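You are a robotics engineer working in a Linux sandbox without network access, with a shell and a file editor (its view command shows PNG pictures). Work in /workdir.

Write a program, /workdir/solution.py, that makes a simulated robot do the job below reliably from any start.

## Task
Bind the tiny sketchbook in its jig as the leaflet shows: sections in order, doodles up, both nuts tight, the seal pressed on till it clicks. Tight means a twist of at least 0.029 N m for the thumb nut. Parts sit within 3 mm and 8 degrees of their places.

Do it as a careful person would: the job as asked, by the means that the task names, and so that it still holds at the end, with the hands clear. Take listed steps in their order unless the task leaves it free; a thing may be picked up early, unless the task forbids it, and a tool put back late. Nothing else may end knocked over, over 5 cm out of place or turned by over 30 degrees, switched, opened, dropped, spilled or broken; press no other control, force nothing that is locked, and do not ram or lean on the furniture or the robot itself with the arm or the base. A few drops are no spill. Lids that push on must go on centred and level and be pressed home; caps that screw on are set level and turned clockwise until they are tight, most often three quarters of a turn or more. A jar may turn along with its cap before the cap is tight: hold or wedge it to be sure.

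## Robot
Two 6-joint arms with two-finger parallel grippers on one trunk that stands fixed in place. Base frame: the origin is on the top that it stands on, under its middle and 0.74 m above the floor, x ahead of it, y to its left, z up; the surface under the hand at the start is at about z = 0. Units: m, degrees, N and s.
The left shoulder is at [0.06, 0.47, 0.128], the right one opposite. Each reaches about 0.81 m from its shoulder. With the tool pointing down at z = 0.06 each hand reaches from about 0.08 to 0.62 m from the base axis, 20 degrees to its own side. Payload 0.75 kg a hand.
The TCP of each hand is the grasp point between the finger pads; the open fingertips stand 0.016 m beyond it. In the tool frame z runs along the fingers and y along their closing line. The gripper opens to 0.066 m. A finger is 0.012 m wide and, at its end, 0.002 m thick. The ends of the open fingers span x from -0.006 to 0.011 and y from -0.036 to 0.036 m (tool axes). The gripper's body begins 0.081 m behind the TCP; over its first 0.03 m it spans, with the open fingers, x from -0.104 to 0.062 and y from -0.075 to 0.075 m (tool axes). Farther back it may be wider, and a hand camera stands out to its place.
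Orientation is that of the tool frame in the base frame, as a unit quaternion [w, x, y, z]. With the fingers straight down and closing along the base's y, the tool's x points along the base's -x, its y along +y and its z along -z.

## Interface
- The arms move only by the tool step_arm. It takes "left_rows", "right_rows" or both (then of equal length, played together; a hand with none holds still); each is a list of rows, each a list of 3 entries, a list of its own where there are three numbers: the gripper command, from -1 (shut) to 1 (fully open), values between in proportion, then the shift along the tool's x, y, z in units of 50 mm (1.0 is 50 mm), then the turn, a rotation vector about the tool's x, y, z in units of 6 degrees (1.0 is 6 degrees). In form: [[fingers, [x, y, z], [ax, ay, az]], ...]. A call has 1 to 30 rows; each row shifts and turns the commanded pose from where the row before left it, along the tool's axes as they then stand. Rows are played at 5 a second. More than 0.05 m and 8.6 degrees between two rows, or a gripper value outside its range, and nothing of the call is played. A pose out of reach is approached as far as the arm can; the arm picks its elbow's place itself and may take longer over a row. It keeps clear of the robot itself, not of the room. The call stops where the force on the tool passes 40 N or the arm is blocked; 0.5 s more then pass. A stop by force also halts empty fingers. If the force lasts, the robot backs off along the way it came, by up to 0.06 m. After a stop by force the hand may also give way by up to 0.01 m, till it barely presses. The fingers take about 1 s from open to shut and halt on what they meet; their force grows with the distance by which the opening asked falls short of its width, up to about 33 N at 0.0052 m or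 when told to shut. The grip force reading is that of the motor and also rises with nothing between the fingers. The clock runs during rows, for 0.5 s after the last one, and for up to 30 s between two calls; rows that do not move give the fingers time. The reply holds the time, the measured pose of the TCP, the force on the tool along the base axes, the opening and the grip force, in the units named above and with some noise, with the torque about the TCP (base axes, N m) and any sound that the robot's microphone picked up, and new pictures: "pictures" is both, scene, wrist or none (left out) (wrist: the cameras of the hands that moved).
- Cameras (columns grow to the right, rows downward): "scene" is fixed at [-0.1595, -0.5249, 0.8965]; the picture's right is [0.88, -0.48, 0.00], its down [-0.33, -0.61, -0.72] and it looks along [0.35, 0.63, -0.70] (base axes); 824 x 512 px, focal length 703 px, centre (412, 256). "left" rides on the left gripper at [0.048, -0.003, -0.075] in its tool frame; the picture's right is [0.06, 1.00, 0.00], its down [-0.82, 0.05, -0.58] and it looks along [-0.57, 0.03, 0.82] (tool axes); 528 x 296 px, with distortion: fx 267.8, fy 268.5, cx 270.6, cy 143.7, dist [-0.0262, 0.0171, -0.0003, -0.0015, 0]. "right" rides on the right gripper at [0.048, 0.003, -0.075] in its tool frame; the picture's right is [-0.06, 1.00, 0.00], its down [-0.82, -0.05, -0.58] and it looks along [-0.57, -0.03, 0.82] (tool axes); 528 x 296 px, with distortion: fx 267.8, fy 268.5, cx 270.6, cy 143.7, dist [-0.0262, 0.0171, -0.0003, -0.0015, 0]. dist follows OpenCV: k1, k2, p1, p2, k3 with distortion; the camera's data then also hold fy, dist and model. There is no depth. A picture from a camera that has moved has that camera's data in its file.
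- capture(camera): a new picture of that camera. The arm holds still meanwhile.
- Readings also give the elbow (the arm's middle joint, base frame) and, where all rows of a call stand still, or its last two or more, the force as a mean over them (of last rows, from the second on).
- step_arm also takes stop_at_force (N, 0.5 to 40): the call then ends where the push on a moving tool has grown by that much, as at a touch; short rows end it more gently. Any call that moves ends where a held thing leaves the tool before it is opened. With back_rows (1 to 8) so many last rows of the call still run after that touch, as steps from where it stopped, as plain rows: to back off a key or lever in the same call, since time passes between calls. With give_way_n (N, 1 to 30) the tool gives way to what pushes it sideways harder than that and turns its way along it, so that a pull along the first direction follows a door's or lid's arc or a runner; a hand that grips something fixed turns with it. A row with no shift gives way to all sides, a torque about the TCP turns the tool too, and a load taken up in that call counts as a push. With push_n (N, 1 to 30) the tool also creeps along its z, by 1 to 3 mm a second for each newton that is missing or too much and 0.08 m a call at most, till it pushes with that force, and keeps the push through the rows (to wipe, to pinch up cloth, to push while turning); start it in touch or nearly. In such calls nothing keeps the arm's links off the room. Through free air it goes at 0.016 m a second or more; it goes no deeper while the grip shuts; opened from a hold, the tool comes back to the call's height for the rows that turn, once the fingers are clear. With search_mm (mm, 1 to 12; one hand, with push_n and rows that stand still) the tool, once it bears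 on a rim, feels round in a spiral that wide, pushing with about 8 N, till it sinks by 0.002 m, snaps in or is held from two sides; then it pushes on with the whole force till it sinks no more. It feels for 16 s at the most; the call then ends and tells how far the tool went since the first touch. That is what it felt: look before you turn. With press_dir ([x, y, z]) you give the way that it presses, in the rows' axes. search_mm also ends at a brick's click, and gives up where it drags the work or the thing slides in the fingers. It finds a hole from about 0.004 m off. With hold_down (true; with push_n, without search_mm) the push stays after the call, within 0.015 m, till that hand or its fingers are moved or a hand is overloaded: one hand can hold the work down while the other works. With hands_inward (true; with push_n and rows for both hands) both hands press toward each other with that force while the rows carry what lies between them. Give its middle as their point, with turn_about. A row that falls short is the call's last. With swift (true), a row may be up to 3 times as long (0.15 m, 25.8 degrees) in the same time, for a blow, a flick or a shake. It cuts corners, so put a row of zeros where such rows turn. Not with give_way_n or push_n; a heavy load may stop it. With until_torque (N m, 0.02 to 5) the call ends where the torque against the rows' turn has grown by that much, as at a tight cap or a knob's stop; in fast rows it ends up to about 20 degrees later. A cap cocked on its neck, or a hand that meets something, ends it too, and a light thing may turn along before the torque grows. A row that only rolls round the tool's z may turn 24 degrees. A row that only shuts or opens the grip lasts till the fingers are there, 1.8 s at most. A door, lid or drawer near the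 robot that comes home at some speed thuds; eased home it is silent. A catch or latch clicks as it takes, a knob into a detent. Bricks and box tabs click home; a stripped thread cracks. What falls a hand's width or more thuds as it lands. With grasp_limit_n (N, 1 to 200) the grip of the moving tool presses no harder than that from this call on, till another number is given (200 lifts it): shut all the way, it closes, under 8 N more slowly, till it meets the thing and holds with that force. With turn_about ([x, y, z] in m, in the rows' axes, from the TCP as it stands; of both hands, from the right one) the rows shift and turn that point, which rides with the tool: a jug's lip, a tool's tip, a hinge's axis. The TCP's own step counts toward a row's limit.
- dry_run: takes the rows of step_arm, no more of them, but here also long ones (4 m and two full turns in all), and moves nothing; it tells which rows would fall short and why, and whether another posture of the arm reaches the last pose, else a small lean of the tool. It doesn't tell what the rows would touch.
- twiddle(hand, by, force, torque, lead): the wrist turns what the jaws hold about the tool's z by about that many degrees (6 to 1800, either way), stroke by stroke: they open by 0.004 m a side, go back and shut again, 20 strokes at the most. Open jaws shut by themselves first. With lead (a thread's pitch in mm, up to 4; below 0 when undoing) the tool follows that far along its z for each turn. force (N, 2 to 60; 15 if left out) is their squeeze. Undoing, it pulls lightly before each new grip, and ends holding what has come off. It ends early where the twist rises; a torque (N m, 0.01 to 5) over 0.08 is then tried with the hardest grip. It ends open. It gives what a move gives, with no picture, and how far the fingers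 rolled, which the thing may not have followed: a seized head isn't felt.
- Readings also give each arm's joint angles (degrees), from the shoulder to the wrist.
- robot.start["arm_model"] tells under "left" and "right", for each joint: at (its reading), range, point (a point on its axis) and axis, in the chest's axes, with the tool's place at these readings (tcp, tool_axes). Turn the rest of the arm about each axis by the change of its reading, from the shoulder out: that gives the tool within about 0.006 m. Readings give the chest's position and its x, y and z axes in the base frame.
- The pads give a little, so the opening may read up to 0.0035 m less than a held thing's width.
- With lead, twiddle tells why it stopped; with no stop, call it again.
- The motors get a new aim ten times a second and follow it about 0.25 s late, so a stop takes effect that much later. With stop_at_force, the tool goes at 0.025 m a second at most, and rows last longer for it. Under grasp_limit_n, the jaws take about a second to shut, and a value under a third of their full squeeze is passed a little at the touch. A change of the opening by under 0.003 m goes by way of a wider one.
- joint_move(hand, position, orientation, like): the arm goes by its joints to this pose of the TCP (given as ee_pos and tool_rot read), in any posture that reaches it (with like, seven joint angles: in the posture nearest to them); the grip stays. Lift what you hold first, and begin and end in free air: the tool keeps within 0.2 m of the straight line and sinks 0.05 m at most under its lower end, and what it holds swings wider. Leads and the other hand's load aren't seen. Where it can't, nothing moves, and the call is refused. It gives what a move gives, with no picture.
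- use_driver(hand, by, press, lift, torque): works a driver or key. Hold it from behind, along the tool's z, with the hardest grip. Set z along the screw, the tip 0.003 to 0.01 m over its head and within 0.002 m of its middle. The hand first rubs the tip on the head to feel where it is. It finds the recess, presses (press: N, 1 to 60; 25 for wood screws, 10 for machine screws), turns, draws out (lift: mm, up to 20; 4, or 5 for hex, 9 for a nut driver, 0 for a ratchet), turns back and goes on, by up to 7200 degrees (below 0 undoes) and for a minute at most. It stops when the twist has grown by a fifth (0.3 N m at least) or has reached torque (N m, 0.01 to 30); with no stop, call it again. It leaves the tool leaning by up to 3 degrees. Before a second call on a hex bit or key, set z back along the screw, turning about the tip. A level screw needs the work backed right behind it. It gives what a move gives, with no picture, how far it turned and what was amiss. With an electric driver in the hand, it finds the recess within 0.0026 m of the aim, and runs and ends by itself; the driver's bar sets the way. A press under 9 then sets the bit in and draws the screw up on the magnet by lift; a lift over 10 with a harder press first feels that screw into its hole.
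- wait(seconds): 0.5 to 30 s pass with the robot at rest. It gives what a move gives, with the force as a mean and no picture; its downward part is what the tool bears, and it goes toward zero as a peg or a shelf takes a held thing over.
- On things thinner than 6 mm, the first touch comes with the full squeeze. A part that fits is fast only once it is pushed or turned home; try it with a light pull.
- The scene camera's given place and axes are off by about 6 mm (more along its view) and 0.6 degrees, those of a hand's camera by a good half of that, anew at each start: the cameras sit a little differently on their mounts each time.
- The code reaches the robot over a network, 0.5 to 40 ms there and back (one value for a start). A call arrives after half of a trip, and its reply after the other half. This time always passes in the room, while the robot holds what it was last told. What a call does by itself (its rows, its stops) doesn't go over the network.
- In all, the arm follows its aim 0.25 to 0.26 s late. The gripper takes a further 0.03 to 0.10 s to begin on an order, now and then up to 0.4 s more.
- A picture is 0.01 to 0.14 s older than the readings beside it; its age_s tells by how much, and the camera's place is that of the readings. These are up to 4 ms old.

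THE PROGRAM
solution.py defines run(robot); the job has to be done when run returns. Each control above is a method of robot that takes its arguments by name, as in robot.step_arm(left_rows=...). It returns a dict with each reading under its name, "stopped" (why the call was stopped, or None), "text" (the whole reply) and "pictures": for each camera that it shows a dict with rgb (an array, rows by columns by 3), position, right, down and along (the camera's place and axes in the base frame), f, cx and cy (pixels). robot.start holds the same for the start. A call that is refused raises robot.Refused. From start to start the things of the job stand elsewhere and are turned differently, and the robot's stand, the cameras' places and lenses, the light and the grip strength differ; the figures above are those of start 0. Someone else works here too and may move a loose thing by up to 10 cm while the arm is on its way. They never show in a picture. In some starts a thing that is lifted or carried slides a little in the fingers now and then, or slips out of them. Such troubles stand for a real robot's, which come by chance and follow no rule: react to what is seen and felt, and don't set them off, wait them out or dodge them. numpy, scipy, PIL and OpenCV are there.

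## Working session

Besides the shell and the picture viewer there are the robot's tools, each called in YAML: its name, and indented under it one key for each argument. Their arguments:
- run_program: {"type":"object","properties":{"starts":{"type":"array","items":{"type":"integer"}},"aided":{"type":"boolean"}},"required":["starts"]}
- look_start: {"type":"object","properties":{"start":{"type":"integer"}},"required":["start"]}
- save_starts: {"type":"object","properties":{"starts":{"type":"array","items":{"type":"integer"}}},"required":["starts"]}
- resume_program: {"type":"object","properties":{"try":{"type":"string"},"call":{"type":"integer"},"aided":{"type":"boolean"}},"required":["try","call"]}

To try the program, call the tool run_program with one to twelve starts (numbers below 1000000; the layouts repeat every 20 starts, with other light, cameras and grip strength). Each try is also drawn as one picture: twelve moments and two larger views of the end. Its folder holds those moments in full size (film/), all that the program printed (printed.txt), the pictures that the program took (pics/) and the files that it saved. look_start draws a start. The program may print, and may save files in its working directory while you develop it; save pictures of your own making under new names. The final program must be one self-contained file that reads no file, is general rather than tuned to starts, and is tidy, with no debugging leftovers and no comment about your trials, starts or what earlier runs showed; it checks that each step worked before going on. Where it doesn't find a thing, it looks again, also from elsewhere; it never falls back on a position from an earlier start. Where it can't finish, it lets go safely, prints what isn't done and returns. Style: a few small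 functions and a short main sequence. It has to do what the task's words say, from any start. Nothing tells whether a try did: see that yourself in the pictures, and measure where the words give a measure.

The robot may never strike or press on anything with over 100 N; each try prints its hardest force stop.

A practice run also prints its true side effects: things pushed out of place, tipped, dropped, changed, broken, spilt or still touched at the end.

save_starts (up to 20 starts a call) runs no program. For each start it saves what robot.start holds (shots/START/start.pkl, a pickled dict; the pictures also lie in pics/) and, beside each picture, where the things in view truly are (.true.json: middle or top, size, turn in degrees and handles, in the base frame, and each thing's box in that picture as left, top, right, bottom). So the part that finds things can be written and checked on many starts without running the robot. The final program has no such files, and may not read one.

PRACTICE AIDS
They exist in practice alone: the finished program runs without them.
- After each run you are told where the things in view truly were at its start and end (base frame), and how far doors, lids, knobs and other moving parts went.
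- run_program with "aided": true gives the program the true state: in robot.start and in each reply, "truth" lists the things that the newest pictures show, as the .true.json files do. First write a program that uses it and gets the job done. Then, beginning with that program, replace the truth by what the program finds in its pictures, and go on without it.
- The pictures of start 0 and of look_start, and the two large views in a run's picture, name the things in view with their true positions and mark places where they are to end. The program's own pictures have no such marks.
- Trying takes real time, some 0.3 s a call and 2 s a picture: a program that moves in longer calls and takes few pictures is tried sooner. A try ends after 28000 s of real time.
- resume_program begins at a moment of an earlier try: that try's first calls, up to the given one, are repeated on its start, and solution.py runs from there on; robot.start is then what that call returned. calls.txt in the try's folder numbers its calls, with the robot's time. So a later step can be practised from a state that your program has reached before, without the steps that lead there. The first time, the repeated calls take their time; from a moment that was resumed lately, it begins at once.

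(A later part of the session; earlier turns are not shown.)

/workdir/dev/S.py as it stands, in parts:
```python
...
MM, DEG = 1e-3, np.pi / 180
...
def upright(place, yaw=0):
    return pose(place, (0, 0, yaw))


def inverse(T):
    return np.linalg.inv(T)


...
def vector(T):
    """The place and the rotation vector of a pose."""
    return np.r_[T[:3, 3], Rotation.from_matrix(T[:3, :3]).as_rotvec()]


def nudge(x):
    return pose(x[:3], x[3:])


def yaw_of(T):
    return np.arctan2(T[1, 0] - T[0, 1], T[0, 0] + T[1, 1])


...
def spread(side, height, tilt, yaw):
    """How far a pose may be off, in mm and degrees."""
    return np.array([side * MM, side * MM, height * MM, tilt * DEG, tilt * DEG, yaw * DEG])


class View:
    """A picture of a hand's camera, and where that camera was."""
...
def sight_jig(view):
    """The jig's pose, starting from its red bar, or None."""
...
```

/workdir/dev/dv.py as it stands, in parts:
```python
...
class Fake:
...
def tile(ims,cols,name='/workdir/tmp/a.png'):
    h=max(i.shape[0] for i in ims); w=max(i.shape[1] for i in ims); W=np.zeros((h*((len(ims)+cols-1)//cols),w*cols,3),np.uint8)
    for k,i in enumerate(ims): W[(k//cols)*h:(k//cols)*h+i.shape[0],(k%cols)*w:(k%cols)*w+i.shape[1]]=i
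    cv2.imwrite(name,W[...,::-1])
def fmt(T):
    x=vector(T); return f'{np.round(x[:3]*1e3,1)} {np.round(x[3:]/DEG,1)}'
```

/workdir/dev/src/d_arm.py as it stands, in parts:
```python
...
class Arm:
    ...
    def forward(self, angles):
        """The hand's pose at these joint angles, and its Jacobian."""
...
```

run_program:
  starts: [19,21,24,25,28,34,37]
  aided: true

```text
start 19: the program ran to its end; ended at 158 s after 92 calls; force stops 0; side effects: none; picture: runs/010_start19/film.png
truly, at the start (base frame, m): back cover middle [0.214, 0.231, 0.013], turned 87.0 degrees; page section middle [0.361, 0.405, 0.016], turned -93.0 degrees; page section middle [0.27, -0.159, 0.016], turned -88.0 degrees; page section middle [0.281, 0.487, 0.016], turned -93.0 degrees; page section middle [0.268, -0.081, 0.016], turned -88.0 degrees; page section middle [0.357, 0.327, 0.016], turned -93.0 degrees; page section middle [0.273, 0.331, 0.016], turned -93.0 degrees; page section middle [0.266, -0.003, 0.016], turned -88.0 degrees; front cover middle [0.35, 0.0, 0.018], turned -88.0 degrees; spine strip middle [0.354, -0.156, 0.017], turned -88.0 degrees; thumb nut middle [0.422, -0.016, 0.017], turned -88.0 degrees; thumb nut middle [0.424, -0.076, 0.017], turned -88.0 degrees; round seal middle [0.426, -0.136, 0.016], turned -88.0 degrees; yellow t-shirt middle [0.311, -0.429, 0.037], its own corners (two of the hem, then the upper outer ends) [[0.23, -0.384, 0.002], [0.398, -0.36, 0.012], [0.376, -0.414, 0.001], [0.276, -0.43, 0.001]], the middle of its top edge [0.398, -0.489, 0.006], 19% lying open; binding parts board middle [0.351, 0.405, 0.008], turned -93.0 degrees; binding jig middle [0.31, 0.15, 0.02], turned -90.0 degrees
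truly, at the end (base frame, m): back cover middle [0.214, 0.231, 0.013], turned 87.0 degrees; page section middle [0.361, 0.405, 0.016], turned -93.0 degrees; page section middle [0.27, -0.159, 0.016], turned -88.0 degrees; page section middle [0.281, 0.487, 0.016], turned -93.0 degrees; page section middle [0.268, -0.081, 0.016], turned -88.0 degrees; page section middle [0.357, 0.327, 0.016], turned -93.0 degrees; page section middle [0.273, 0.331, 0.016], turned -93.0 degrees; page section middle [0.266, -0.003, 0.016], turned -88.0 degrees; front cover middle [0.35, 0.0, 0.018], turned -88.0 degrees; spine strip middle [0.354, -0.156, 0.017], turned -88.0 degrees; thumb nut middle [0.422, -0.016, 0.017], turned -88.0 degrees; thumb nut middle [0.424, -0.076, 0.017], turned -88.0 degrees; round seal middle [0.426, -0.136, 0.016], turned -88.0 degrees; binding parts board middle [0.342, -0.079, 0.008], turned -88.0 degrees; binding parts board middle [0.351, 0.405, 0.008], turned -93.0 degrees; yellow t-shirt middle [0.311, -0.429, 0.037], its own corners (two of the hem, then the upper outer ends) [[0.23, -0.384, 0.002], [0.398, -0.36, 0.012], [0.376, -0.414, 0.001], [0.276, -0.43, 0.001]], the middle of its top edge [0.398, -0.489, 0.006], 19% lying open
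left jig [308.4 151.5   0.3] [-0.7  0.8 -1.2] err [ 0.5 -2.1 -0.2] [-0.5 -0.1 -0.1]
left jig [307.5 150.5  -0.9] [-0.4  0.9 -1.1] err [ 1.  -0.8  0.5] [-0.3 -0.4  0. ]
left jig [308.6 149.7  -0.1] [-0.5  0.5 -1. ] err [ 0.3 -1.3  2. ] [-0.5 -0.3  0.3]
left jig [305.4 152.1   0.8] [ 0.   1.1 -1.2] err [-1.4 -0.  -1.4] [ 0.1  0.4 -0.2]
left jig [306.9 150.4   0.5] [-0.5  1.2 -1.1] err [0.6 0.6 0.3] [-0.1 -0.1  0.3]
offsets [ 0.106  0.089 -0.007 -1.105 -0.312  1.505] mount [-0.   0.7  0.2] [ 0.1 -0.1  0.1] jig [312.1 152.8   0. ] [ 0.   0.  -0.1] rms [1.326 1.522 0.792 0.923 0.962 0.615]
back cover err [ 1.2  0.4 -0.9] [ 0.4 -0.2  0.4]
page section err [0.2 0.2 0.8] [-0.3 -0.  -0. ]
page section err [ 0.1 -1.5 -0.7] [-0.5  0.1  0.3]
page section err [ 1.  -0.4 -1.5] [0.2 0.  0.2]
page section err [ 1.  -0.1 -1.7] [ 0.3  0.2 -0.4]
right jig None err [-0.6  1.  -4.4] [ 0.6 -0.1  0.1]
right jig None err [-1.5  3.6 -7.9] [1.  0.3 0.2]
right jig [314.2 136.   -8.2] [-2.5  0.7 -0.5] err [-1.5  1.9 -2. ] [0.3 0.7 0. ]
right jig None err [ 0.2  1.2 -2.7] [0.3 0.  0.2]
offsets [ 0.595 -0.104 -0.    -0.275 -2.17   0.591] mount [-0.  0. -0.] [-0.1 -0.  -0. ] jig [312.1 152.8   0. ] [ 0.   0.  -0.1] rms [0.489 0.831 0.679 0.219 0.076 0.066]
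page section err [-2.6  1.   0.7] [ 0.  -0.  -0.6]
page section err [-2.6  1.2 -1.2] [ 0.2  0.1 -0.6]
page section err [-2.5  0.9 -2.1] [ 0.2  0.1 -0.5]
front cover err [0.6 1.3 1.1] [ 0.  -0.1 -0.1]
spine strip err [-1.7 -1.   2.5] [-0.4  0.4 -0.3]
thumb nut the right arm does not reach [ 0.422 -0.026  0.106]
thumb nut err [-1.1 -0.6 -1.1] [0.  0.2 0. ]
round seal err [-0.3 -1.3  2. ] [-0.1  0.2 -0. ]
bias [-0.109  0.272 -0.199  0.372  0.052 -0.213] [-0.089 -0.704 -0.107  0.794 -0.068 -0.114] time 158.1

start 21: the program ran to its end; ended at 165 s after 97 calls; force stops 0; side effects: none; picture: runs/010_start21/film.png
truly, at the start (base frame, m): back cover middle [0.412, 0.209, 0.013], turned -142.0 degrees; page section middle [0.372, 0.389, 0.016], turned -88.0 degrees; page section middle [0.281, -0.206, 0.016], turned -90.0 degrees; page section middle [0.286, 0.464, 0.016], turned -88.0 degrees; page section middle [0.28, -0.128, 0.016], turned -90.0 degrees; page section middle [0.374, 0.311, 0.016], turned -88.0 degrees; page section middle [0.29, 0.308, 0.016], turned -88.0 degrees; page section middle [0.28, -0.05, 0.016], turned -90.0 degrees; front cover middle [0.364, -0.049, 0.018], turned -90.0 degrees; spine strip middle [0.365, -0.205, 0.017], turned -90.0 degrees; thumb nut middle [0.436, -0.067, 0.017], turned -90.0 degrees; thumb nut middle [0.436, -0.127, 0.017], turned -90.0 degrees; round seal middle [0.437, -0.187, 0.016], turned -90.0 degrees; binding parts board middle [0.354, -0.127, 0.008], turned -90.0 degrees; binding jig middle [0.31, 0.15, 0.02], turned -90.0 degrees; binding parts board middle [0.362, 0.388, 0.008], turned -88.0 degrees
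truly, at the end (base frame, m): back cover middle [0.412, 0.209, 0.013], turned -142.0 degrees; page section middle [0.372, 0.389, 0.016], turned -88.0 degrees; page section middle [0.281, -0.206, 0.016], turned -90.0 degrees; page section middle [0.286, 0.464, 0.016], turned -88.0 degrees; page section middle [0.28, -0.128, 0.016], turned -90.0 degrees; page section middle [0.374, 0.311, 0.016], turned -88.0 degrees; page section middle [0.29, 0.308, 0.016], turned -88.0 degrees; page section middle [0.28, -0.05, 0.016], turned -90.0 degrees; front cover middle [0.364, -0.049, 0.018], turned -90.0 degrees; spine strip middle [0.365, -0.205, 0.017], turned -90.0 degrees; thumb nut middle [0.436, -0.067, 0.017], turned -90.0 degrees; thumb nut middle [0.436, -0.127, 0.017], turned -90.0 degrees; round seal middle [0.437, -0.187, 0.016], turned -90.0 degrees; binding parts board middle [0.354, -0.127, 0.008], turned -90.0 degrees; binding parts board middle [0.362, 0.388, 0.008], turned -88.0 degrees; yellow t-shirt middle [0.311, -0.429, 0.037], its own corners (two of the hem, then the upper outer ends) [[0.23, -0.384, 0.002], [0.398, -0.359, 0.012], [0.376, -0.414, 0.001], [0.276, -0.429, 0.001]], the middle of its top edge [0.398, -0.489, 0.006], 19% lying open
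left jig [308.2 153.4   2.7] [0.8 1.1 3.3] err [-0.7 -0.5 -0.1] [-0.2 -0.   0. ]
left jig [311.8 155.7   1.9] [1.  0.2 3.4] err [2.  0.1 0.1] [ 0.  -0.3 -0.2]
left jig [313.6 152.5   1.2] [0.4 0.8 3.4] err [ 0.3 -0.3  1.3] [-0.6 -0.1  0.2]
left jig [313.1 149.4   3.3] [ 0.3 -0.6  3.4] err [0.4 0.7 0.4] [-0.   0.2  0.1]
left jig [312.8 151.2   2.1] [ 0.6 -0.1  3.5] err [-0.1 -0.4 -0.7] [0.  0.1 0. ]
offsets [-0.21   0.094  0.438  0.268 -1.226 -3.596] mount [-0.   0.8  0.1] [-0.   0.3 -0.1] jig [312.4 149.8   0. ] [0. 0. 0.] rms [1.671 1.682 0.869 1.322 1.148 0.668]
back cover err [-0.5  0.1 -1.8] [0.3 0.1 0.1]
page section err [-1.5 -0.4  0.1] [-0.1  0.   0.4]
page section err [-0.8 -2.1 -0.9] [-0.2  0.2  0. ]
page section err [-0.3 -0.7 -1. ] [ 0.1  0.3 -0.3]
page section err [-1.   0.3 -1.1] [ 0.1 -0.1 -0.3]
right jig None err [ 0.5  0.7 -0.4] [ 0.  -0.1  0. ]
right jig None err [ 0.   1.7 -2. ] [ 0.4  0.2 -0.1]
right jig [305.2 144.6  -3.1] [ 0.9  3.3 -3. ] err [0.5 1.1 1.2] [-0.   0.7 -0.2]
right jig None err [ 0.3 -0.3 -0.5] [-0.2 -0.1  0.1]
offsets [ 0.829  0.358  0.13  -2.777 -0.617 -2.169] mount [-0. -0. -0.] [-0.1  0.   0.1] jig [312.4 149.8   0. ] [0. 0. 0.] rms [0.306 0.298 0.305 0.015 0.218 0.29 ]
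page section err [-0.9 -1.6  2. ] [-0.4  0.1 -0.4]
page section err [-0.8 -0.   0.3] [-0.  -0.1 -0.1]
page section err [-1.9 -0.7  0.1] [0.1 0.2 0.4]
front cover err [-1.7 -0.2 -1.5] [-0.1 -0.1  0. ]
spine strip err [ 1.  -0.   1.9] [-0.4  0.1 -0.1]
thumb nut err [-0.7  0.3 -0.1] [ 0.1 -0.2 -0.2]
thumb nut err [ 0.6 -0.9  1.5] [-0.1 -0.1 -0.1]
round seal err [ 0.8 -1.9  2.5] [-0.4 -0.2  0. ]
bias [-0.012  0.068  0.128 -0.095 -0.107  0.069] [ 0.081 -0.164 -0.249  0.098  0.167  0.077] time 164.5

start 24: the program ran to its end; ended at 165 s after 97 calls; force stops 0; side effects: none; picture: runs/010_start24/film.png
truly, at the start (base frame, m): back cover middle [0.225, 0.497, 0.027], turned -94.0 degrees; page section middle [0.338, 0.428, 0.016], turned -87.0 degrees; page section middle [0.277, -0.195, 0.016], turned -93.0 degrees; page section middle [0.249, 0.502, 0.021], turned -87.0 degrees; page section middle [0.281, -0.117, 0.016], turned -93.0 degrees; page section middle [0.342, 0.35, 0.016], turned -87.0 degrees; page section middle [0.258, 0.346, 0.016], turned -87.0 degrees; page section middle [0.285, -0.039, 0.016], turned -93.0 degrees; front cover middle [0.369, -0.043, 0.018], turned -93.0 degrees; spine strip middle [0.361, -0.199, 0.017], turned -93.0 degrees; yellow t-shirt middle [0.311, -0.429, 0.037], its own corners (two of the hem, then the upper outer ends) [[0.23, -0.384, 0.002], [0.398, -0.36, 0.012], [0.376, -0.414, 0.001], [0.276, -0.43, 0.001]], the middle of its top edge [0.398, -0.489, 0.006], 19% lying open; binding parts board middle [0.328, 0.428, 0.008], turned -87.0 degrees; binding parts board middle [0.355, -0.121, 0.008], turned -93.0 degrees; binding jig middle [0.31, 0.15, 0.02], turned -90.0 degrees
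truly, at the end (base frame, m): back cover middle [0.225, 0.497, 0.027], turned -94.0 degrees; page section middle [0.338, 0.428, 0.016], turned -87.0 degrees; page section middle [0.277, -0.195, 0.016], turned -93.0 degrees; page section middle [0.249, 0.502, 0.021], turned -87.0 degrees; page section middle [0.281, -0.117, 0.016], turned -93.0 degrees; page section middle [0.342, 0.35, 0.016], turned -87.0 degrees; page section middle [0.258, 0.346, 0.016], turned -87.0 degrees; page section middle [0.285, -0.039, 0.016], turned -93.0 degrees; front cover middle [0.369, -0.043, 0.018], turned -93.0 degrees; spine strip middle [0.361, -0.199, 0.017], turned -93.0 degrees; thumb nut middle [0.44, -0.065, 0.017], turned -93.0 degrees; thumb nut middle [0.437, -0.125, 0.017], turned -93.0 degrees; round seal middle [0.434, -0.185, 0.016], turned -93.0 degrees; binding parts board middle [0.355, -0.121, 0.008], turned -93.0 degrees; binding parts board middle [0.328, 0.428, 0.008], turned -87.0 degrees; yellow t-shirt middle [0.311, -0.429, 0.037], its own corners (two of the hem, then the upper outer ends) [[0.23, -0.384, 0.002], [0.398, -0.36, 0.012], [0.376, -0.414, 0.001], [0.276, -0.43, 0.001]], the middle of its top edge [0.398, -0.489, 0.006], 19% lying open
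left jig [306.6 152.9   3.5] [-0.3  1.9 -0.4] err [-0.5 -3.2 -0.8] [-0.7 -0.1  0.2]
left jig [306.7 152.1   1.8] [-0.2  1.7 -0.2] err [ 2.2  0.1 -0.5] [-0.2 -0.5 -0.2]
left jig [308.  150.4   1.6] [-0.4  1.4 -0.1] err [-0.3 -1.1  1.4] [-0.4 -0.1  0.1]
left jig [304.5 151.5   3.1] [-0.5  1.9 -0.1] err [-0.6  0.9 -1.7] [-0.   0.5 -0.1]
left jig [306.5 150.4   3. ] [-0.5  1.7 -0.1] err [ 1.5 -0.2 -0.3] [-0.1 -0.1  0.3]
offsets [ 0.058  0.253  0.335 -1.746 -1.359  0.726] mount [0.2 0.8 0.2] [0.1 0.1 0. ] jig [315.5 153.1   0. ] [ 0.   0.  -0.1] rms [1.725 1.734 0.699 0.811 0.586 0.525]
back cover err [ 1.  -0.4 -0.9] [-0.2 -0.   0.2]
page section err [0.5 0.8 0.1] [0.1 0.2 0.1]
page section err [-0.9 -0.5 -1.2] [-0.3  0.2  0.2]
page section err [ 0.1  0.7 -2.1] [0.3 0.3 0.3]
page section err [ 0.9  1.6 -1.6] [0.5 0.  0. ]
right jig None err [-2.1  1.1 -4.7] [0.8 0.3 0.5]
right jig None err [-1.1  4.9 -5.5] [ 1.   0.2 -0.2]
right jig None err [-0.2  1.7 -3.9] [0.4 0.5 0.2]
right jig None err [ 0.1 -0.  -2.6] [0.2 0.1 0.1]
solution.py:388: RuntimeWarning: Mean of empty slice.
  m=a.mount; jig,res=calibrate(a,S,jig,shared); print('offsets',a.offsets/DEG,'mount',fmt(a.mount@inverse(m)),'jig',fmt(jig),'rms',np.sqrt((res[:-15].reshape(-1,6)**2).mean(0)))
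  ret = um.true_divide(
offsets [0. 0. 0. 0. 0. 0.] mount [0. 0. 0.] [-0.  0. -0.] jig [315.5 153.1   0. ] [ 0.   0.  -0.1] rms [nan nan nan nan nan nan]
page section err [-1.4 -0.3  1.1] [-0.   0.2 -0.5]
page section err [-0.2  0.5 -0.4] [ 0.1  0.1 -0.4]
page section err [-1.6  0.1 -1.3] [-0.   0.  -0.3]
front cover err [-0.3  0.   0.5] [-0.2 -0.1 -0.1]
spine strip err [-0.6  0.9  1.9] [-0.2 -0.1 -0.5]
thumb nut err [-0.4  0.2  0.2] [-0.   0.  -0.3]
thumb nut err [-0.7  0.4 -0.6] [-0.1 -0.1 -0.2]
round seal err [1.1 0.8 3.6] [-0.3 -0.  -0.4]
bias [-0.006 -0.07   0.06   0.229 -0.022 -0.002] [-0.033 -0.723  0.099  0.838 -0.312 -0.159] time 165.2

start 25: the program ran to its end; ended at 169 s after 97 calls; force stops 0; side effects: none; picture: runs/010_start25/film.png
truly, at the start (base frame, m): back cover middle [0.474, 0.218, 0.013], turned -96.0 degrees; page section middle [0.332, 0.479, 0.016], turned -90.0 degrees; page section middle [0.294, -0.184, 0.016], turned -74.0 degrees; page section middle [0.248, 0.558, 0.016], turned -90.0 degrees; page section middle [0.273, -0.109, 0.016], turned -74.0 degrees; page section middle [0.332, 0.401, 0.016], turned -90.0 degrees; page section middle [0.248, 0.402, 0.016], turned -90.0 degrees; page section middle [0.251, -0.034, 0.016], turned -74.0 degrees; front cover middle [0.332, -0.011, 0.018], turned -74.0 degrees; spine strip middle [0.375, -0.161, 0.017], turned -74.0 degrees; thumb nut middle [0.406, -0.008, 0.017], turned -74.0 degrees; thumb nut middle [0.423, -0.066, 0.017], turned -74.0 degrees; round seal middle [0.439, -0.124, 0.016], turned -74.0 degrees; yellow t-shirt middle [0.311, -0.379, 0.037], its own corners (two of the hem, then the upper outer ends) [[0.23, -0.334, 0.002],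 [0.398, -0.31, 0.012], [0.376, -0.364, 0.001], [0.276, -0.38, 0.001]], the middle of its top edge [0.398, -0.439, 0.006], 19% lying open; binding parts board middle [0.322, 0.479, 0.008], turned -90.0 degrees; binding jig middle [0.31, 0.2, 0.02], turned -90.0 degrees
truly, at the end (base frame, m): back cover middle [0.474, 0.218, 0.013], turned -96.0 degrees; page section middle [0.332, 0.479, 0.016], turned -90.0 degrees; page section middle [0.294, -0.184, 0.016], turned -74.0 degrees; page section middle [0.248, 0.558, 0.016], turned -90.0 degrees; page section middle [0.273, -0.109, 0.016], turned -74.0 degrees; page section middle [0.332, 0.401, 0.016], turned -90.0 degrees; page section middle [0.248, 0.402, 0.016], turned -90.0 degrees; page section middle [0.251, -0.034, 0.016], turned -74.0 degrees; front cover middle [0.332, -0.011, 0.018], turned -74.0 degrees; spine strip middle [0.375, -0.161, 0.017], turned -74.0 degrees; thumb nut middle [0.406, -0.008, 0.017], turned -74.0 degrees; thumb nut middle [0.423, -0.066, 0.017], turned -74.0 degrees; round seal middle [0.439, -0.124, 0.016], turned -74.0 degrees; binding parts board middle [0.344, -0.089, 0.008], turned -74.0 degrees; binding parts board middle [0.322, 0.479, 0.008], turned -90.0 degrees; binding jig middle [0.31, 0.2, 0.02], turned -90.0 degrees
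left jig [317.9 213.3   2.2] [ 4.2 -0.9 -4.6] err [-0.1 -1.3 -0.3] [-0.3 -0.   0. ]
left jig [318.6 211.7   1.7] [ 3.9 -1.1 -4.5] err [0.5 1.  1. ] [-0.2 -0.2 -0.1]
left jig [309.1 210.   -4.2] [ 4.2 -0.2 -4.9] err [ 0.9 -0.9  3.1] [-0.7 -0.3  0.1]
left jig [313.9 217.1   0.8] [ 4.6 -0.6 -3.8] err [-0.9 -0.4 -1.3] [-0.1  0.5 -0.2]
left jig [311.8 212.1  -0.6] [ 4.  -0.4 -4.5] err [0.5 0.8 0.8] [-0.2 -0.2  0.4]
offsets [ 0.104 -0.203  0.688  3.836 -2.868  1.194] mount [ 0.2  1.  -0.1] [ 0.1 -0.1  0. ] jig [310. 192.   0.] [ 0.   0.  -1.7] rms [1.78  1.973 0.38  0.61  1.049 0.52 ]
back cover err [-0.1  0.7 -2.7] [0.2 0.4 0.5]
page section err [0.2 0.4 0.2] [-0.1 -0.2  0.5]
page section err [ 1.  -2.5 -1.2] [-0.7 -0.1  0.3]
page section err [ 1.  -1.4 -0.9] [-0.   0.2  0.3]
page section err [-0.2 -0.2 -0.9] [ 0.2  0.2 -0.2]
right jig None err [ 0.1  0.8 -5. ] [0.7 0.1 0.3]
right jig None err [-0.5  4.2 -6. ] [ 1.1 -0.   0. ]
right jig None err [ 0.1  0.5 -4.2] [ 0.3  0.5 -0.1]
right jig None err [ 1.3  0.3 -2.8] [0.2 0.1 0.3]
solution.py:388: RuntimeWarning: Mean of empty slice.
  m=a.mount; jig,res=calibrate(a,S,jig,shared); print('offsets',a.offsets/DEG,'mount',fmt(a.mount@inverse(m)),'jig',fmt(jig),'rms',np.sqrt((res[:-15].reshape(-1,6)**2).mean(0)))
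  ret = um.true_divide(
offsets [0. 0. 0. 0. 0. 0.] mount [0. 0. 0.] [-0.  0.  0.] jig [310. 192.   0.] [ 0.   0.  -1.7] rms [nan nan nan nan nan nan]
page section err [-1.7  0.4  0.6] [-0.  -0.2 -0.6]
page section err [-2.5  1.7 -0.8] [ 0.   0.2 -0.6]
page section err [-2.7  0.4 -0.7] [ 0.2  0.1 -0.4]
front cover err [-0.   2.2  1.8] [-0.1 -0.1 -0.3]
spine strip err [-0.1  0.9  2.2] [-0.1  0.3 -0.5]
thumb nut err [ 1.2  1.4 -8.2] [ 0.4 -0.4  0. ]
thumb nut err [ 1.1 -0.3  1. ] [-0.1  0.3 -0.2]
round seal err [-0.5 -0.9  3.6] [-0.2  0.4 -0.2]
bias [-0.066  0.241 -0.41   0.4    0.25   0.074] [-0.153 -1.396  0.88   0.87  -0.398 -0.16 ] time 169.2

start 28: the program ran to its end; ended at 168 s after 97 calls; force stops 0; side effects: none; picture: runs/010_start28/film.png
truly, at the start (base frame, m): back cover middle [0.237, 0.484, 0.028], turned 61.0 degrees; page section middle [0.34, 0.425, 0.016], turned -90.0 degrees; page section middle [0.263, -0.176, 0.016], turned -96.0 degrees; page section middle [0.255, 0.499, 0.024], turned -91.0 degrees; page section middle [0.272, -0.099, 0.016], turned -96.0 degrees; page section middle [0.34, 0.347, 0.016], turned -90.0 degrees; page section middle [0.256, 0.347, 0.016], turned -90.0 degrees; page section middle [0.281, -0.021, 0.016], turned -96.0 degrees; front cover middle [0.364, -0.031, 0.018], turned -96.0 degrees; spine strip middle [0.347, -0.186, 0.017], turned -96.0 degrees; thumb nut middle [0.434, -0.056, 0.017], turned -96.0 degrees; thumb nut middle [0.427, -0.116, 0.017], turned -96.0 degrees; binding parts board middle [0.345, -0.107, 0.008], turned -96.0 degrees; binding jig middle [0.31, 0.15, 0.02], turned -90.0 degrees; binding parts board middle [0.33, 0.425, 0.008], turned -90.0 degrees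; binding leaflet middle [0.622, 0.131, 0.133], turned -92.0 degrees
truly, at the end (base frame, m): back cover middle [0.237, 0.484, 0.028], turned 61.0 degrees; page section middle [0.34, 0.425, 0.016], turned -90.0 degrees; page section middle [0.263, -0.176, 0.016], turned -96.0 degrees; page section middle [0.255, 0.499, 0.024], turned -91.0 degrees; page section middle [0.272, -0.099, 0.016], turned -96.0 degrees; page section middle [0.34, 0.347, 0.016], turned -90.0 degrees; page section middle [0.256, 0.347, 0.016], turned -90.0 degrees; page section middle [0.281, -0.021, 0.016], turned -96.0 degrees; front cover middle [0.364, -0.031, 0.018], turned -96.0 degrees; spine strip middle [0.347, -0.186, 0.017], turned -96.0 degrees; thumb nut middle [0.434, -0.056, 0.017], turned -96.0 degrees; thumb nut middle [0.427, -0.116, 0.017], turned -96.0 degrees; round seal middle [0.42, -0.176, 0.016], turned -96.0 degrees; binding parts board middle [0.345, -0.107, 0.008], turned -96.0 degrees; binding parts board middle [0.33, 0.425, 0.008], turned -90.0 degrees; yellow t-shirt middle [0.311, -0.429, 0.037], its own corners (two of the hem, then the upper outer ends) [[0.23, -0.384, 0.002], [0.398, -0.359, 0.012], [0.376, -0.414, 0.001], [0.276, -0.429, 0.001]], the middle of its top edge [0.398, -0.489, 0.006], 19% lying open
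left jig [313.  144.4   1.8] [-0.8 -1.6 -3.2] err [-2.9 -0.5  4.2] [-0.2  0.5  0.1]
left jig [312.8 140.6   2.8] [-1.1 -1.7 -3.3] err [ 0.8 -0.5 -0.4] [-0.2 -0.1  0. ]
left jig [310.7 141.6   4.6] [-0.8 -2.2 -3.4] err [ 0.1 -2.2  2.4] [-0.5  0.  -0. ]
left jig [309.4 144.7   1.3] [-1.3 -1.2 -3.5] err [ 0.9 -0.8  1.3] [ 0.  -0.  -0.2]
left jig [309.4 143.1   2.3] [-1.2 -1.6 -3.3] err [ 1.1 -0.7 -0. ] [ 0.  -0.1  0.4]
offsets [0.113 0.101 0.275 0.64  1.359 2.194] mount [0.3 0.9 0. ] [0.3 0.1 0.1] jig [302.1 148.5   0. ] [ 0.  0. -1.] rms [1.836 2.409 0.557 1.272 1.103 0.686]
back cover err [ 0.5 -1.7 -1.6] [-0.3  0.2 -0.1]
page section err [-1.1 -0.9 -0.7] [-0.1  0.2 -0.1]
page section err [ 1.9 -2.  -0.4] [-0.1  0.1  0.1]
page section err [ 0.7 -0.4  1. ] [0.2 0.2 0.3]
page section err [-0.1  1.  -0.9] [ 0.4  0.  -0. ]
right jig None err [ 1.1 -1.3  0. ] [-0.3  0.   0.3]
right jig None err [ 0.9  1.2 -4.4] [ 0.7 -0.  -0. ]
right jig None err [ 0.1 -0.4  1.8] [-0.   0.5 -0.1]
right jig None err [ 1.4 -0.2 -0.8] [-0.1  0.1 -0.3]
solution.py:388: RuntimeWarning: Mean of empty slice.
  m=a.mount; jig,res=calibrate(a,S,jig,shared); print('offsets',a.offsets/DEG,'mount',fmt(a.mount@inverse(m)),'jig',fmt(jig),'rms',np.sqrt((res[:-15].reshape(-1,6)**2).mean(0)))
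  ret = um.true_divide(
offsets [0. 0. 0. 0. 0. 0.] mount [ 0. -0.  0.] [-0.  0.  0.] jig [302.1 148.5   0. ] [ 0.  0. -1.] rms [nan nan nan nan nan nan]
page section err [0.4 0.2 1.3] [-0.1  0.1 -0.3]
page section err [ 0.5 -2.  -0.6] [-0.   0.2  0.2]
page section err [-0.5 -0.7  0.5] [0.1 0.1 0.3]
front cover err [ 1.2 -0.2  1. ] [-0.2 -0.  -0. ]
spine strip err [ 1.4 -1.3  0.1] [-0.1 -0.3  0.1]
thumb nut err [ 2.7 -1.1 -0.7] [-0.1 -0.1 -0.3]
thumb nut err [-1.7 -0.7  3.9] [-0.6 -0.1 -0.3]
round seal err [ 1.3 -1.   1.6] [-0.6 -0.2 -0.2]
bias [-0.033  0.167 -0.013 -0.111 -0.091  0.096] [ 0.16  -0.145 -0.505 -0.104  0.32   0.174] time 168.0

start 34: the program ran to its end; ended at 159 s after 92 calls; force stops 0; side effects: none; picture: runs/010_start34/film.png
truly, at the start (base frame, m): back cover middle [0.308, 0.446, 0.025], turned -147.0 degrees; page section middle [0.348, 0.425, 0.021], turned -86.0 degrees; page section middle [0.275, -0.157, 0.016], turned -90.0 degrees; page section middle [0.258, 0.495, 0.016], turned -85.0 degrees; page section middle [0.276, -0.079, 0.016], turned -90.0 degrees; page section middle [0.355, 0.346, 0.016], turned -85.0 degrees; page section middle [0.272, 0.339, 0.016], turned -85.0 degrees; page section middle [0.277, -0.001, 0.016], turned -90.0 degrees; front cover middle [0.361, -0.002, 0.018], turned -90.0 degrees; spine strip middle [0.359, -0.158, 0.017], turned -90.0 degrees; thumb nut middle [0.432, -0.021, 0.017], turned -90.0 degrees; thumb nut middle [0.432, -0.081, 0.017], turned -90.0 degrees; round seal middle [0.431, -0.141, 0.016], turned -90.0 degrees; binding parts board middle [0.35, -0.08, 0.008], turned -90.0 degrees; binding jig middle [0.31, 0.15, 0.02], turned -90.0 degrees;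 binding parts board middle [0.339, 0.423, 0.008], turned -85.0 degrees
truly, at the end (base frame, m): back cover middle [0.308, 0.446, 0.025], turned -147.0 degrees; page section middle [0.348, 0.425, 0.021], turned -86.0 degrees; page section middle [0.275, -0.157, 0.016], turned -90.0 degrees; page section middle [0.258, 0.495, 0.016], turned -85.0 degrees; page section middle [0.276, -0.079, 0.016], turned -90.0 degrees; page section middle [0.355, 0.346, 0.016], turned -85.0 degrees; page section middle [0.272, 0.339, 0.016], turned -85.0 degrees; page section middle [0.277, -0.001, 0.016], turned -90.0 degrees; front cover middle [0.361, -0.002, 0.018], turned -90.0 degrees; spine strip middle [0.359, -0.158, 0.017], turned -90.0 degrees; thumb nut middle [0.432, -0.021, 0.017], turned -90.0 degrees; thumb nut middle [0.432, -0.081, 0.017], turned -90.0 degrees; round seal middle [0.431, -0.141, 0.016], turned -90.0 degrees; binding parts board middle [0.35, -0.08, 0.008], turned -90.0 degrees; binding parts board middle [0.339, 0.423, 0.008], turned -85.0 degrees; yellow t-shirt middle [0.311, -0.429, 0.037], its own corners (two of the hem, then the upper outer ends) [[0.23, -0.384, 0.002], [0.398, -0.36, 0.012], [0.376, -0.414, 0.001], [0.276, -0.43, 0.001]], the middle of its top edge [0.398, -0.489, 0.006], 19% lying open
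left jig [312.3 153.5   1.2] [ 0.6 -0.2 -0.9] err [ 0.4 -1.7 -0.3] [-0.4 -0.2 -0.1]
left jig [312.9 152.7   0.3] [ 0.6 -0.2 -0.9] err [ 1.7 -1.   0.8] [-0.2 -0.4  0.1]
left jig [311.1 151.4  -0.3] [ 0.5  0.1 -0.9] err [-0.1 -1.1  2.6] [-0.7  0.1  0.3]
left jig [310.4 153.4   0.6] [ 0.8 -0.1 -0.7] err [ 0.5 -0.3  0.4] [ 0.   0.2 -0.1]
left jig [310.7 151.9   0.4] [ 0.7 -0.  -0.8] err [ 0.3 -1.2 -1.4] [-0.1  0.  -0.2]
offsets [ 0.003  0.14  -0.047  0.537 -0.56   0.051] mount [0.2 0.7 0.1] [ 0.1 -0.1  0. ] jig [311.2 148.8   0. ] [ 0.   0.  -0.6] rms [1.364 1.509 0.477 0.451 0.709 0.37 ]
back cover err [ 0.9 -1.3  0.8] [-0.3  0.3  0.2]
page section err [-0.6 -0.5 -1.8] [-0.   0.4  0.1]
page section err [-1.3 -1.4 -1.7] [-0.4  0.4  0.3]
page section err [ 0.1 -0.6 -0.8] [-0.  0. -0.]
page section err [-1.  -0.  -0.7] [0.2 0.2 0.2]
right jig None err [-0.2  1.4  0.1] [ 0.1 -0.  -0.1]
right jig None err [ 0.5 -0.1 -3.3] [ 0.1 -0.1 -0. ]
right jig [307.4 146.2  -4.1] [-1.6  0.8  2.2] err [1.  0.9 1.6] [-0.2  0.4  0.1]
right jig [300.3 147.7  -2.9] [-0.8  1.2  2.7] err [ 0.3  0.8 -0.7] [-0.   0.   0.1]
offsets [ 0.993 -0.315  0.756 -1.533 -1.274  4.064] mount [ 0.1  0.2 -0. ] [ 0.   0.  -0.1] jig [311.2 148.8   0. ] [ 0.   0.  -0.6] rms [0.372 0.924 0.865 0.449 0.657 0.574]
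page section err [-0.   0.3  1.1] [-0.1 -0.3 -0. ]
page section err [-0.9 -0.8 -0. ] [ 0.   0.  -0.2]
page section err [ 0.4 -1.6 -1.3] [-0.2  0.2  0.1]
front cover err [-0.8 -0.8 -0.3] [-0.3 -0.1  0.1]
spine strip err [ 1.5 -0.9  1.4] [-0.4 -0.2 -0.1]
thumb nut the right arm does not reach [ 0.432 -0.031  0.106]
thumb nut err [ 0.8 -1.7  0. ] [-0.5 -0.2 -0.3]
round seal err [ 0.4 -1.3  2.9] [-0.7 -0.1 -0.1]
bias [ 0.053  0.063 -0.086 -0.143  0.073  0.124] [ 0.159 -0.217 -0.381 -0.032  0.161  0.174] time 158.6

start 37: the program ran to its end; ended at 170 s after 97 calls; force stops 0; side effects: none; picture: runs/010_start37/film.png
truly, at the start (base frame, m): back cover middle [0.234, 0.262, 0.026], turned -92.0 degrees; page section middle [0.351, 0.363, 0.016], turned -90.0 degrees; page section middle [0.3, -0.256, 0.016], turned -81.0 degrees; page section middle [0.267, 0.441, 0.016], turned -90.0 degrees; page section middle [0.288, -0.179, 0.016], turned -81.0 degrees; page section middle [0.352, 0.285, 0.016], turned -90.0 degrees; page section middle [0.267, 0.284, 0.021], turned -90.0 degrees; page section middle [0.275, -0.102, 0.016], turned -81.0 degrees; front cover middle [0.358, -0.089, 0.018], turned -81.0 degrees; spine strip middle [0.383, -0.243, 0.017], turned -81.0 degrees; thumb nut middle [0.432, -0.095, 0.017], turned -81.0 degrees; thumb nut middle [0.442, -0.154, 0.017], turned -81.0 degrees; binding jig middle [0.31, 0.1, 0.02], turned -90.0 degrees; binding parts board middle [0.361, -0.167, 0.008], turned -81.0 degrees; binding leaflet middle [0.62, 0.1, 0.133], turned -90.0 degrees; binding parts board middle [0.341, 0.363, 0.008], turned -90.0 degrees
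truly, at the end (base frame, m): back cover middle [0.234, 0.262, 0.026], turned -92.0 degrees; page section middle [0.351, 0.363, 0.016], turned -90.0 degrees; page section middle [0.3, -0.256, 0.016], turned -81.0 degrees; page section middle [0.267, 0.441, 0.016], turned -90.0 degrees; page section middle [0.288, -0.179, 0.016], turned -81.0 degrees; page section middle [0.352, 0.285, 0.016], turned -90.0 degrees; page section middle [0.267, 0.284, 0.021], turned -90.0 degrees; page section middle [0.275, -0.102, 0.016], turned -81.0 degrees; front cover middle [0.358, -0.089, 0.018], turned -81.0 degrees; spine strip middle [0.383, -0.243, 0.017], turned -81.0 degrees; thumb nut middle [0.432, -0.095, 0.017], turned -81.0 degrees; thumb nut middle [0.442, -0.154, 0.017], turned -81.0 degrees; round seal middle [0.451, -0.214, 0.016], turned -81.0 degrees; binding parts board middle [0.361, -0.167, 0.008], turned -81.0 degrees; binding parts board middle [0.341, 0.363, 0.008], turned -90.0 degrees; yellow t-shirt middle [0.311, -0.479, 0.037], its own corners (two of the hem, then the upper outer ends) [[0.23, -0.434, 0.002], [0.398, -0.41, 0.012], [0.376, -0.464, 0.001], [0.276, -0.48, 0.001]], the middle of its top edge [0.398, -0.539, 0.006], 19% lying open
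left jig [315.7  98.6  -1.4] [ 1.6 -3.2  0.2] err [-0.2 -0.8 -0.2] [-0.   0.2 -0.1]
left jig [319.8  98.7  -0.1] [ 1.7 -3.7 -0. ] err [ 2.   0.2 -0.7] [ 0.1 -0.5 -0.2]
left jig [316.5  96.3  -0.2] [ 1.6 -3.2 -0.3] err [ 0.2 -0.9  1.4] [-0.6 -0.3 -0.1]
left jig [318.8  96.   -3. ] [ 1.2 -4.1  0.2] err [-1.   0.  -0.6] [0.1 0.4 0. ]
left jig [316.9  97.2  -3.3] [ 1.7 -4.1  0. ] err [-0.3  0.7 -0.5] [ 0.  -0.   0.3]
offsets [-0.163 -0.287  0.276  3.906  0.981 -2.178] mount [-0.1  1.  -0. ] [ 0.   0.4 -0.1] jig [297.9  91.9   0. ] [ 0.   0.  -0.9] rms [1.83  2.335 0.471 1.307 1.503 0.831]
back cover err [-0.8 -1.1 -1. ] [ 0.3 -0.1  0.1]
page section err [-0.6  0.5 -0.5] [-0.1 -0.  -0.2]
page section err [ 0.9 -2.1  0.4] [-0.4  0.2 -0.1]
page section err [-0.4 -1.2 -0.7] [0.2 0.1 0.3]
page section err [-0.3 -0.2  0.3] [ 0.3 -0.1  0.2]
right jig [315.3 100.5  -7. ] [-1.3 -3.6  2.9] err [-0.3 -0.7  0.8] [0.2 0.1 0. ]
right jig [312.1 106.6  -0.6] [-0.7 -3.6  3.9] err [ 0.5  2.1 -2.2] [ 0.5 -0.  -0.3]
right jig [315.6 114.    7.5] [-0.4 -3.7  3.6] err [-0.1 -0.2  0.8] [-0.1  0.5  0. ]
right jig [317.7 110.4   4.3] [-0.4 -3.4  3. ] err [ 1.9 -0.1 -2.4] [-0.   0.2  0.1]
offsets [-0.649 -3.108  4.747  3.284 -0.803  3.729] mount [ 0.4  2.6 -0.1] [ 0.1  0.  -0.1] jig [297.9  91.9   0. ] [ 0.   0.  -0.9] rms [4.159 5.249 1.4   1.773 1.305 0.94 ]
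page section err [ 1.  -1.5  1. ] [ 0.  -0.2 -0.1]
page section err [0.6 0.7 0.3] [-0.   0.1  0. ]
page section err [ 0.7 -1.2 -1.7] [-0.   0.1  0.3]
front cover err [-0.7 -0.3 -0.8] [ 0.  -0.   0.2]
spine strip err [-0.1 -2.4  0.5] [-0.4 -0.2 -0.2]
thumb nut err [-0.7 -0.5 -1.3] [-0.1 -0.1 -0. ]
thumb nut err [ 1.2 -0.4  1.2] [-0.2  0.   0. ]
round seal err [-1.3 -1.2  1.6] [-0.3  0.2 -0.2]
bias [ 0.05   0.297 -0.184  0.053 -0.126  0.241] [ 0.072 -0.191 -0.123 -0.1   -0.133 -0.003] time 169.8
```

```bash
cd /workdir/dev; cat >> dv.py <<'E'
import glob
def load(run):
    L=pickle.load(open(glob.glob(f'/workdir/runs/{run}/log.pkl')[0],'rb'))
    for l in L:
        if 'pic' in l:
            v=View(l['pic'],l['camera']); v.free=np.unpackbits(l['free'])[:296*528].reshape(296,528).astype(np.float32); l['v']=v
    return L
RUNS=['009_start12']+[f'010_start{s}' for s in(19,21,24,25,28,34,37)]
E
cat > t6.py <<'E'
from dv import *
ims=[]
for run in RUNS:
    L=load(run); a=Arm(Fake(L[0]['start']),'left'); S=[]
    for l in L:
        if l['tag']=='jig' and l['side']=='left': S.append((l['angles'],inverse(l['camera'])@sight_jig(l['v'])))
    jig=L[0]['jig']; doubt=np.r_[[1.5*DEG]*6,spread(5,0.4,0.3,0.3),[.1]*3]
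    placed=lambda x: upright((jig[0,3]+x[12],jig[1,3]+x[13],0),yaw_of(jig)+x[14])
    def misses(x):
        seen=[inverse(placed(x))@a.forward(q+x[:6])[0]@nudge(x[6:12])@a.mount@T for q,T in S]
        return np.concatenate([vector(T)/spread(0.4,0.5,0.2,0.15) for T in seen]+[x/doubt])
    r=least_squares(misses,np.zeros(15),x_scale=doubt); print(run,r.x[:6]/DEG,fmt(nudge(r.x[6:12])),np.sqrt((r.fun[:-15].reshape(-1,6)**2).mean(0))*[.4,.4,.5,.2,.2,.15])
    if run[-2:] in('19','21','25','28'): ims+=[cv2.resize(l['pic']['rgb'][:220,130:430],None,fx=1.3,fy=1.3) for l in L if l['tag']=='jig' and l['side']=='right']
tile(ims,4)
E
python t6.py
```

```text
009_start12 [-0.009 -0.237  0.516  0.619 -1.193  1.158] [0.5 1.1 0.1] [ 0.1 -0.1  0. ] [0.123 0.15  0.343 0.053 0.043 0.09 ]
010_start19 [ 0.029  0.09   0.005 -1.115 -0.294  1.828] [-0.3  1.   0.3] [ 0.  -0.1  0.1] [0.329 0.335 0.339 0.169 0.13  0.062]
010_start21 [-0.017  0.114  0.428  0.274 -1.208 -3.566] [-0.   1.1  0.1] [-0.1  0.3 -0.1] [0.366 0.212 0.42  0.121 0.199 0.051]
010_start24 [-0.013  0.225  0.391 -1.736 -1.383  0.464] [0.4 1.  0.2] [0.1 0.1 0. ] [0.235 0.266 0.326 0.058 0.07  0.067]
010_start25 [-0.012 -0.232  0.727  3.848 -2.842  0.884] [ 0.5  1.2 -0.1] [ 0.1 -0.1  0. ] [0.097 0.11  0.119 0.106 0.094 0.062]
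010_start28 [-0.029  0.071  0.327  0.633  1.356  1.609] [0.8 1.1 0.1] [0.2 0.1 0.1] [0.199 0.133 0.213 0.109 0.056 0.059]
010_start34 [-0.015  0.123 -0.017  0.542 -0.558 -0.177] [0.4 1.  0.1] [ 0.  -0.1 -0. ] [0.075 0.105 0.226 0.044 0.036 0.052]
010_start37 [ 0.015 -0.242  0.219  3.9    0.994 -1.737] [-0.5  1.3 -0. ] [-0.1  0.4 -0.1] [0.176 0.144 0.271 0.074 0.142 0.116]
```

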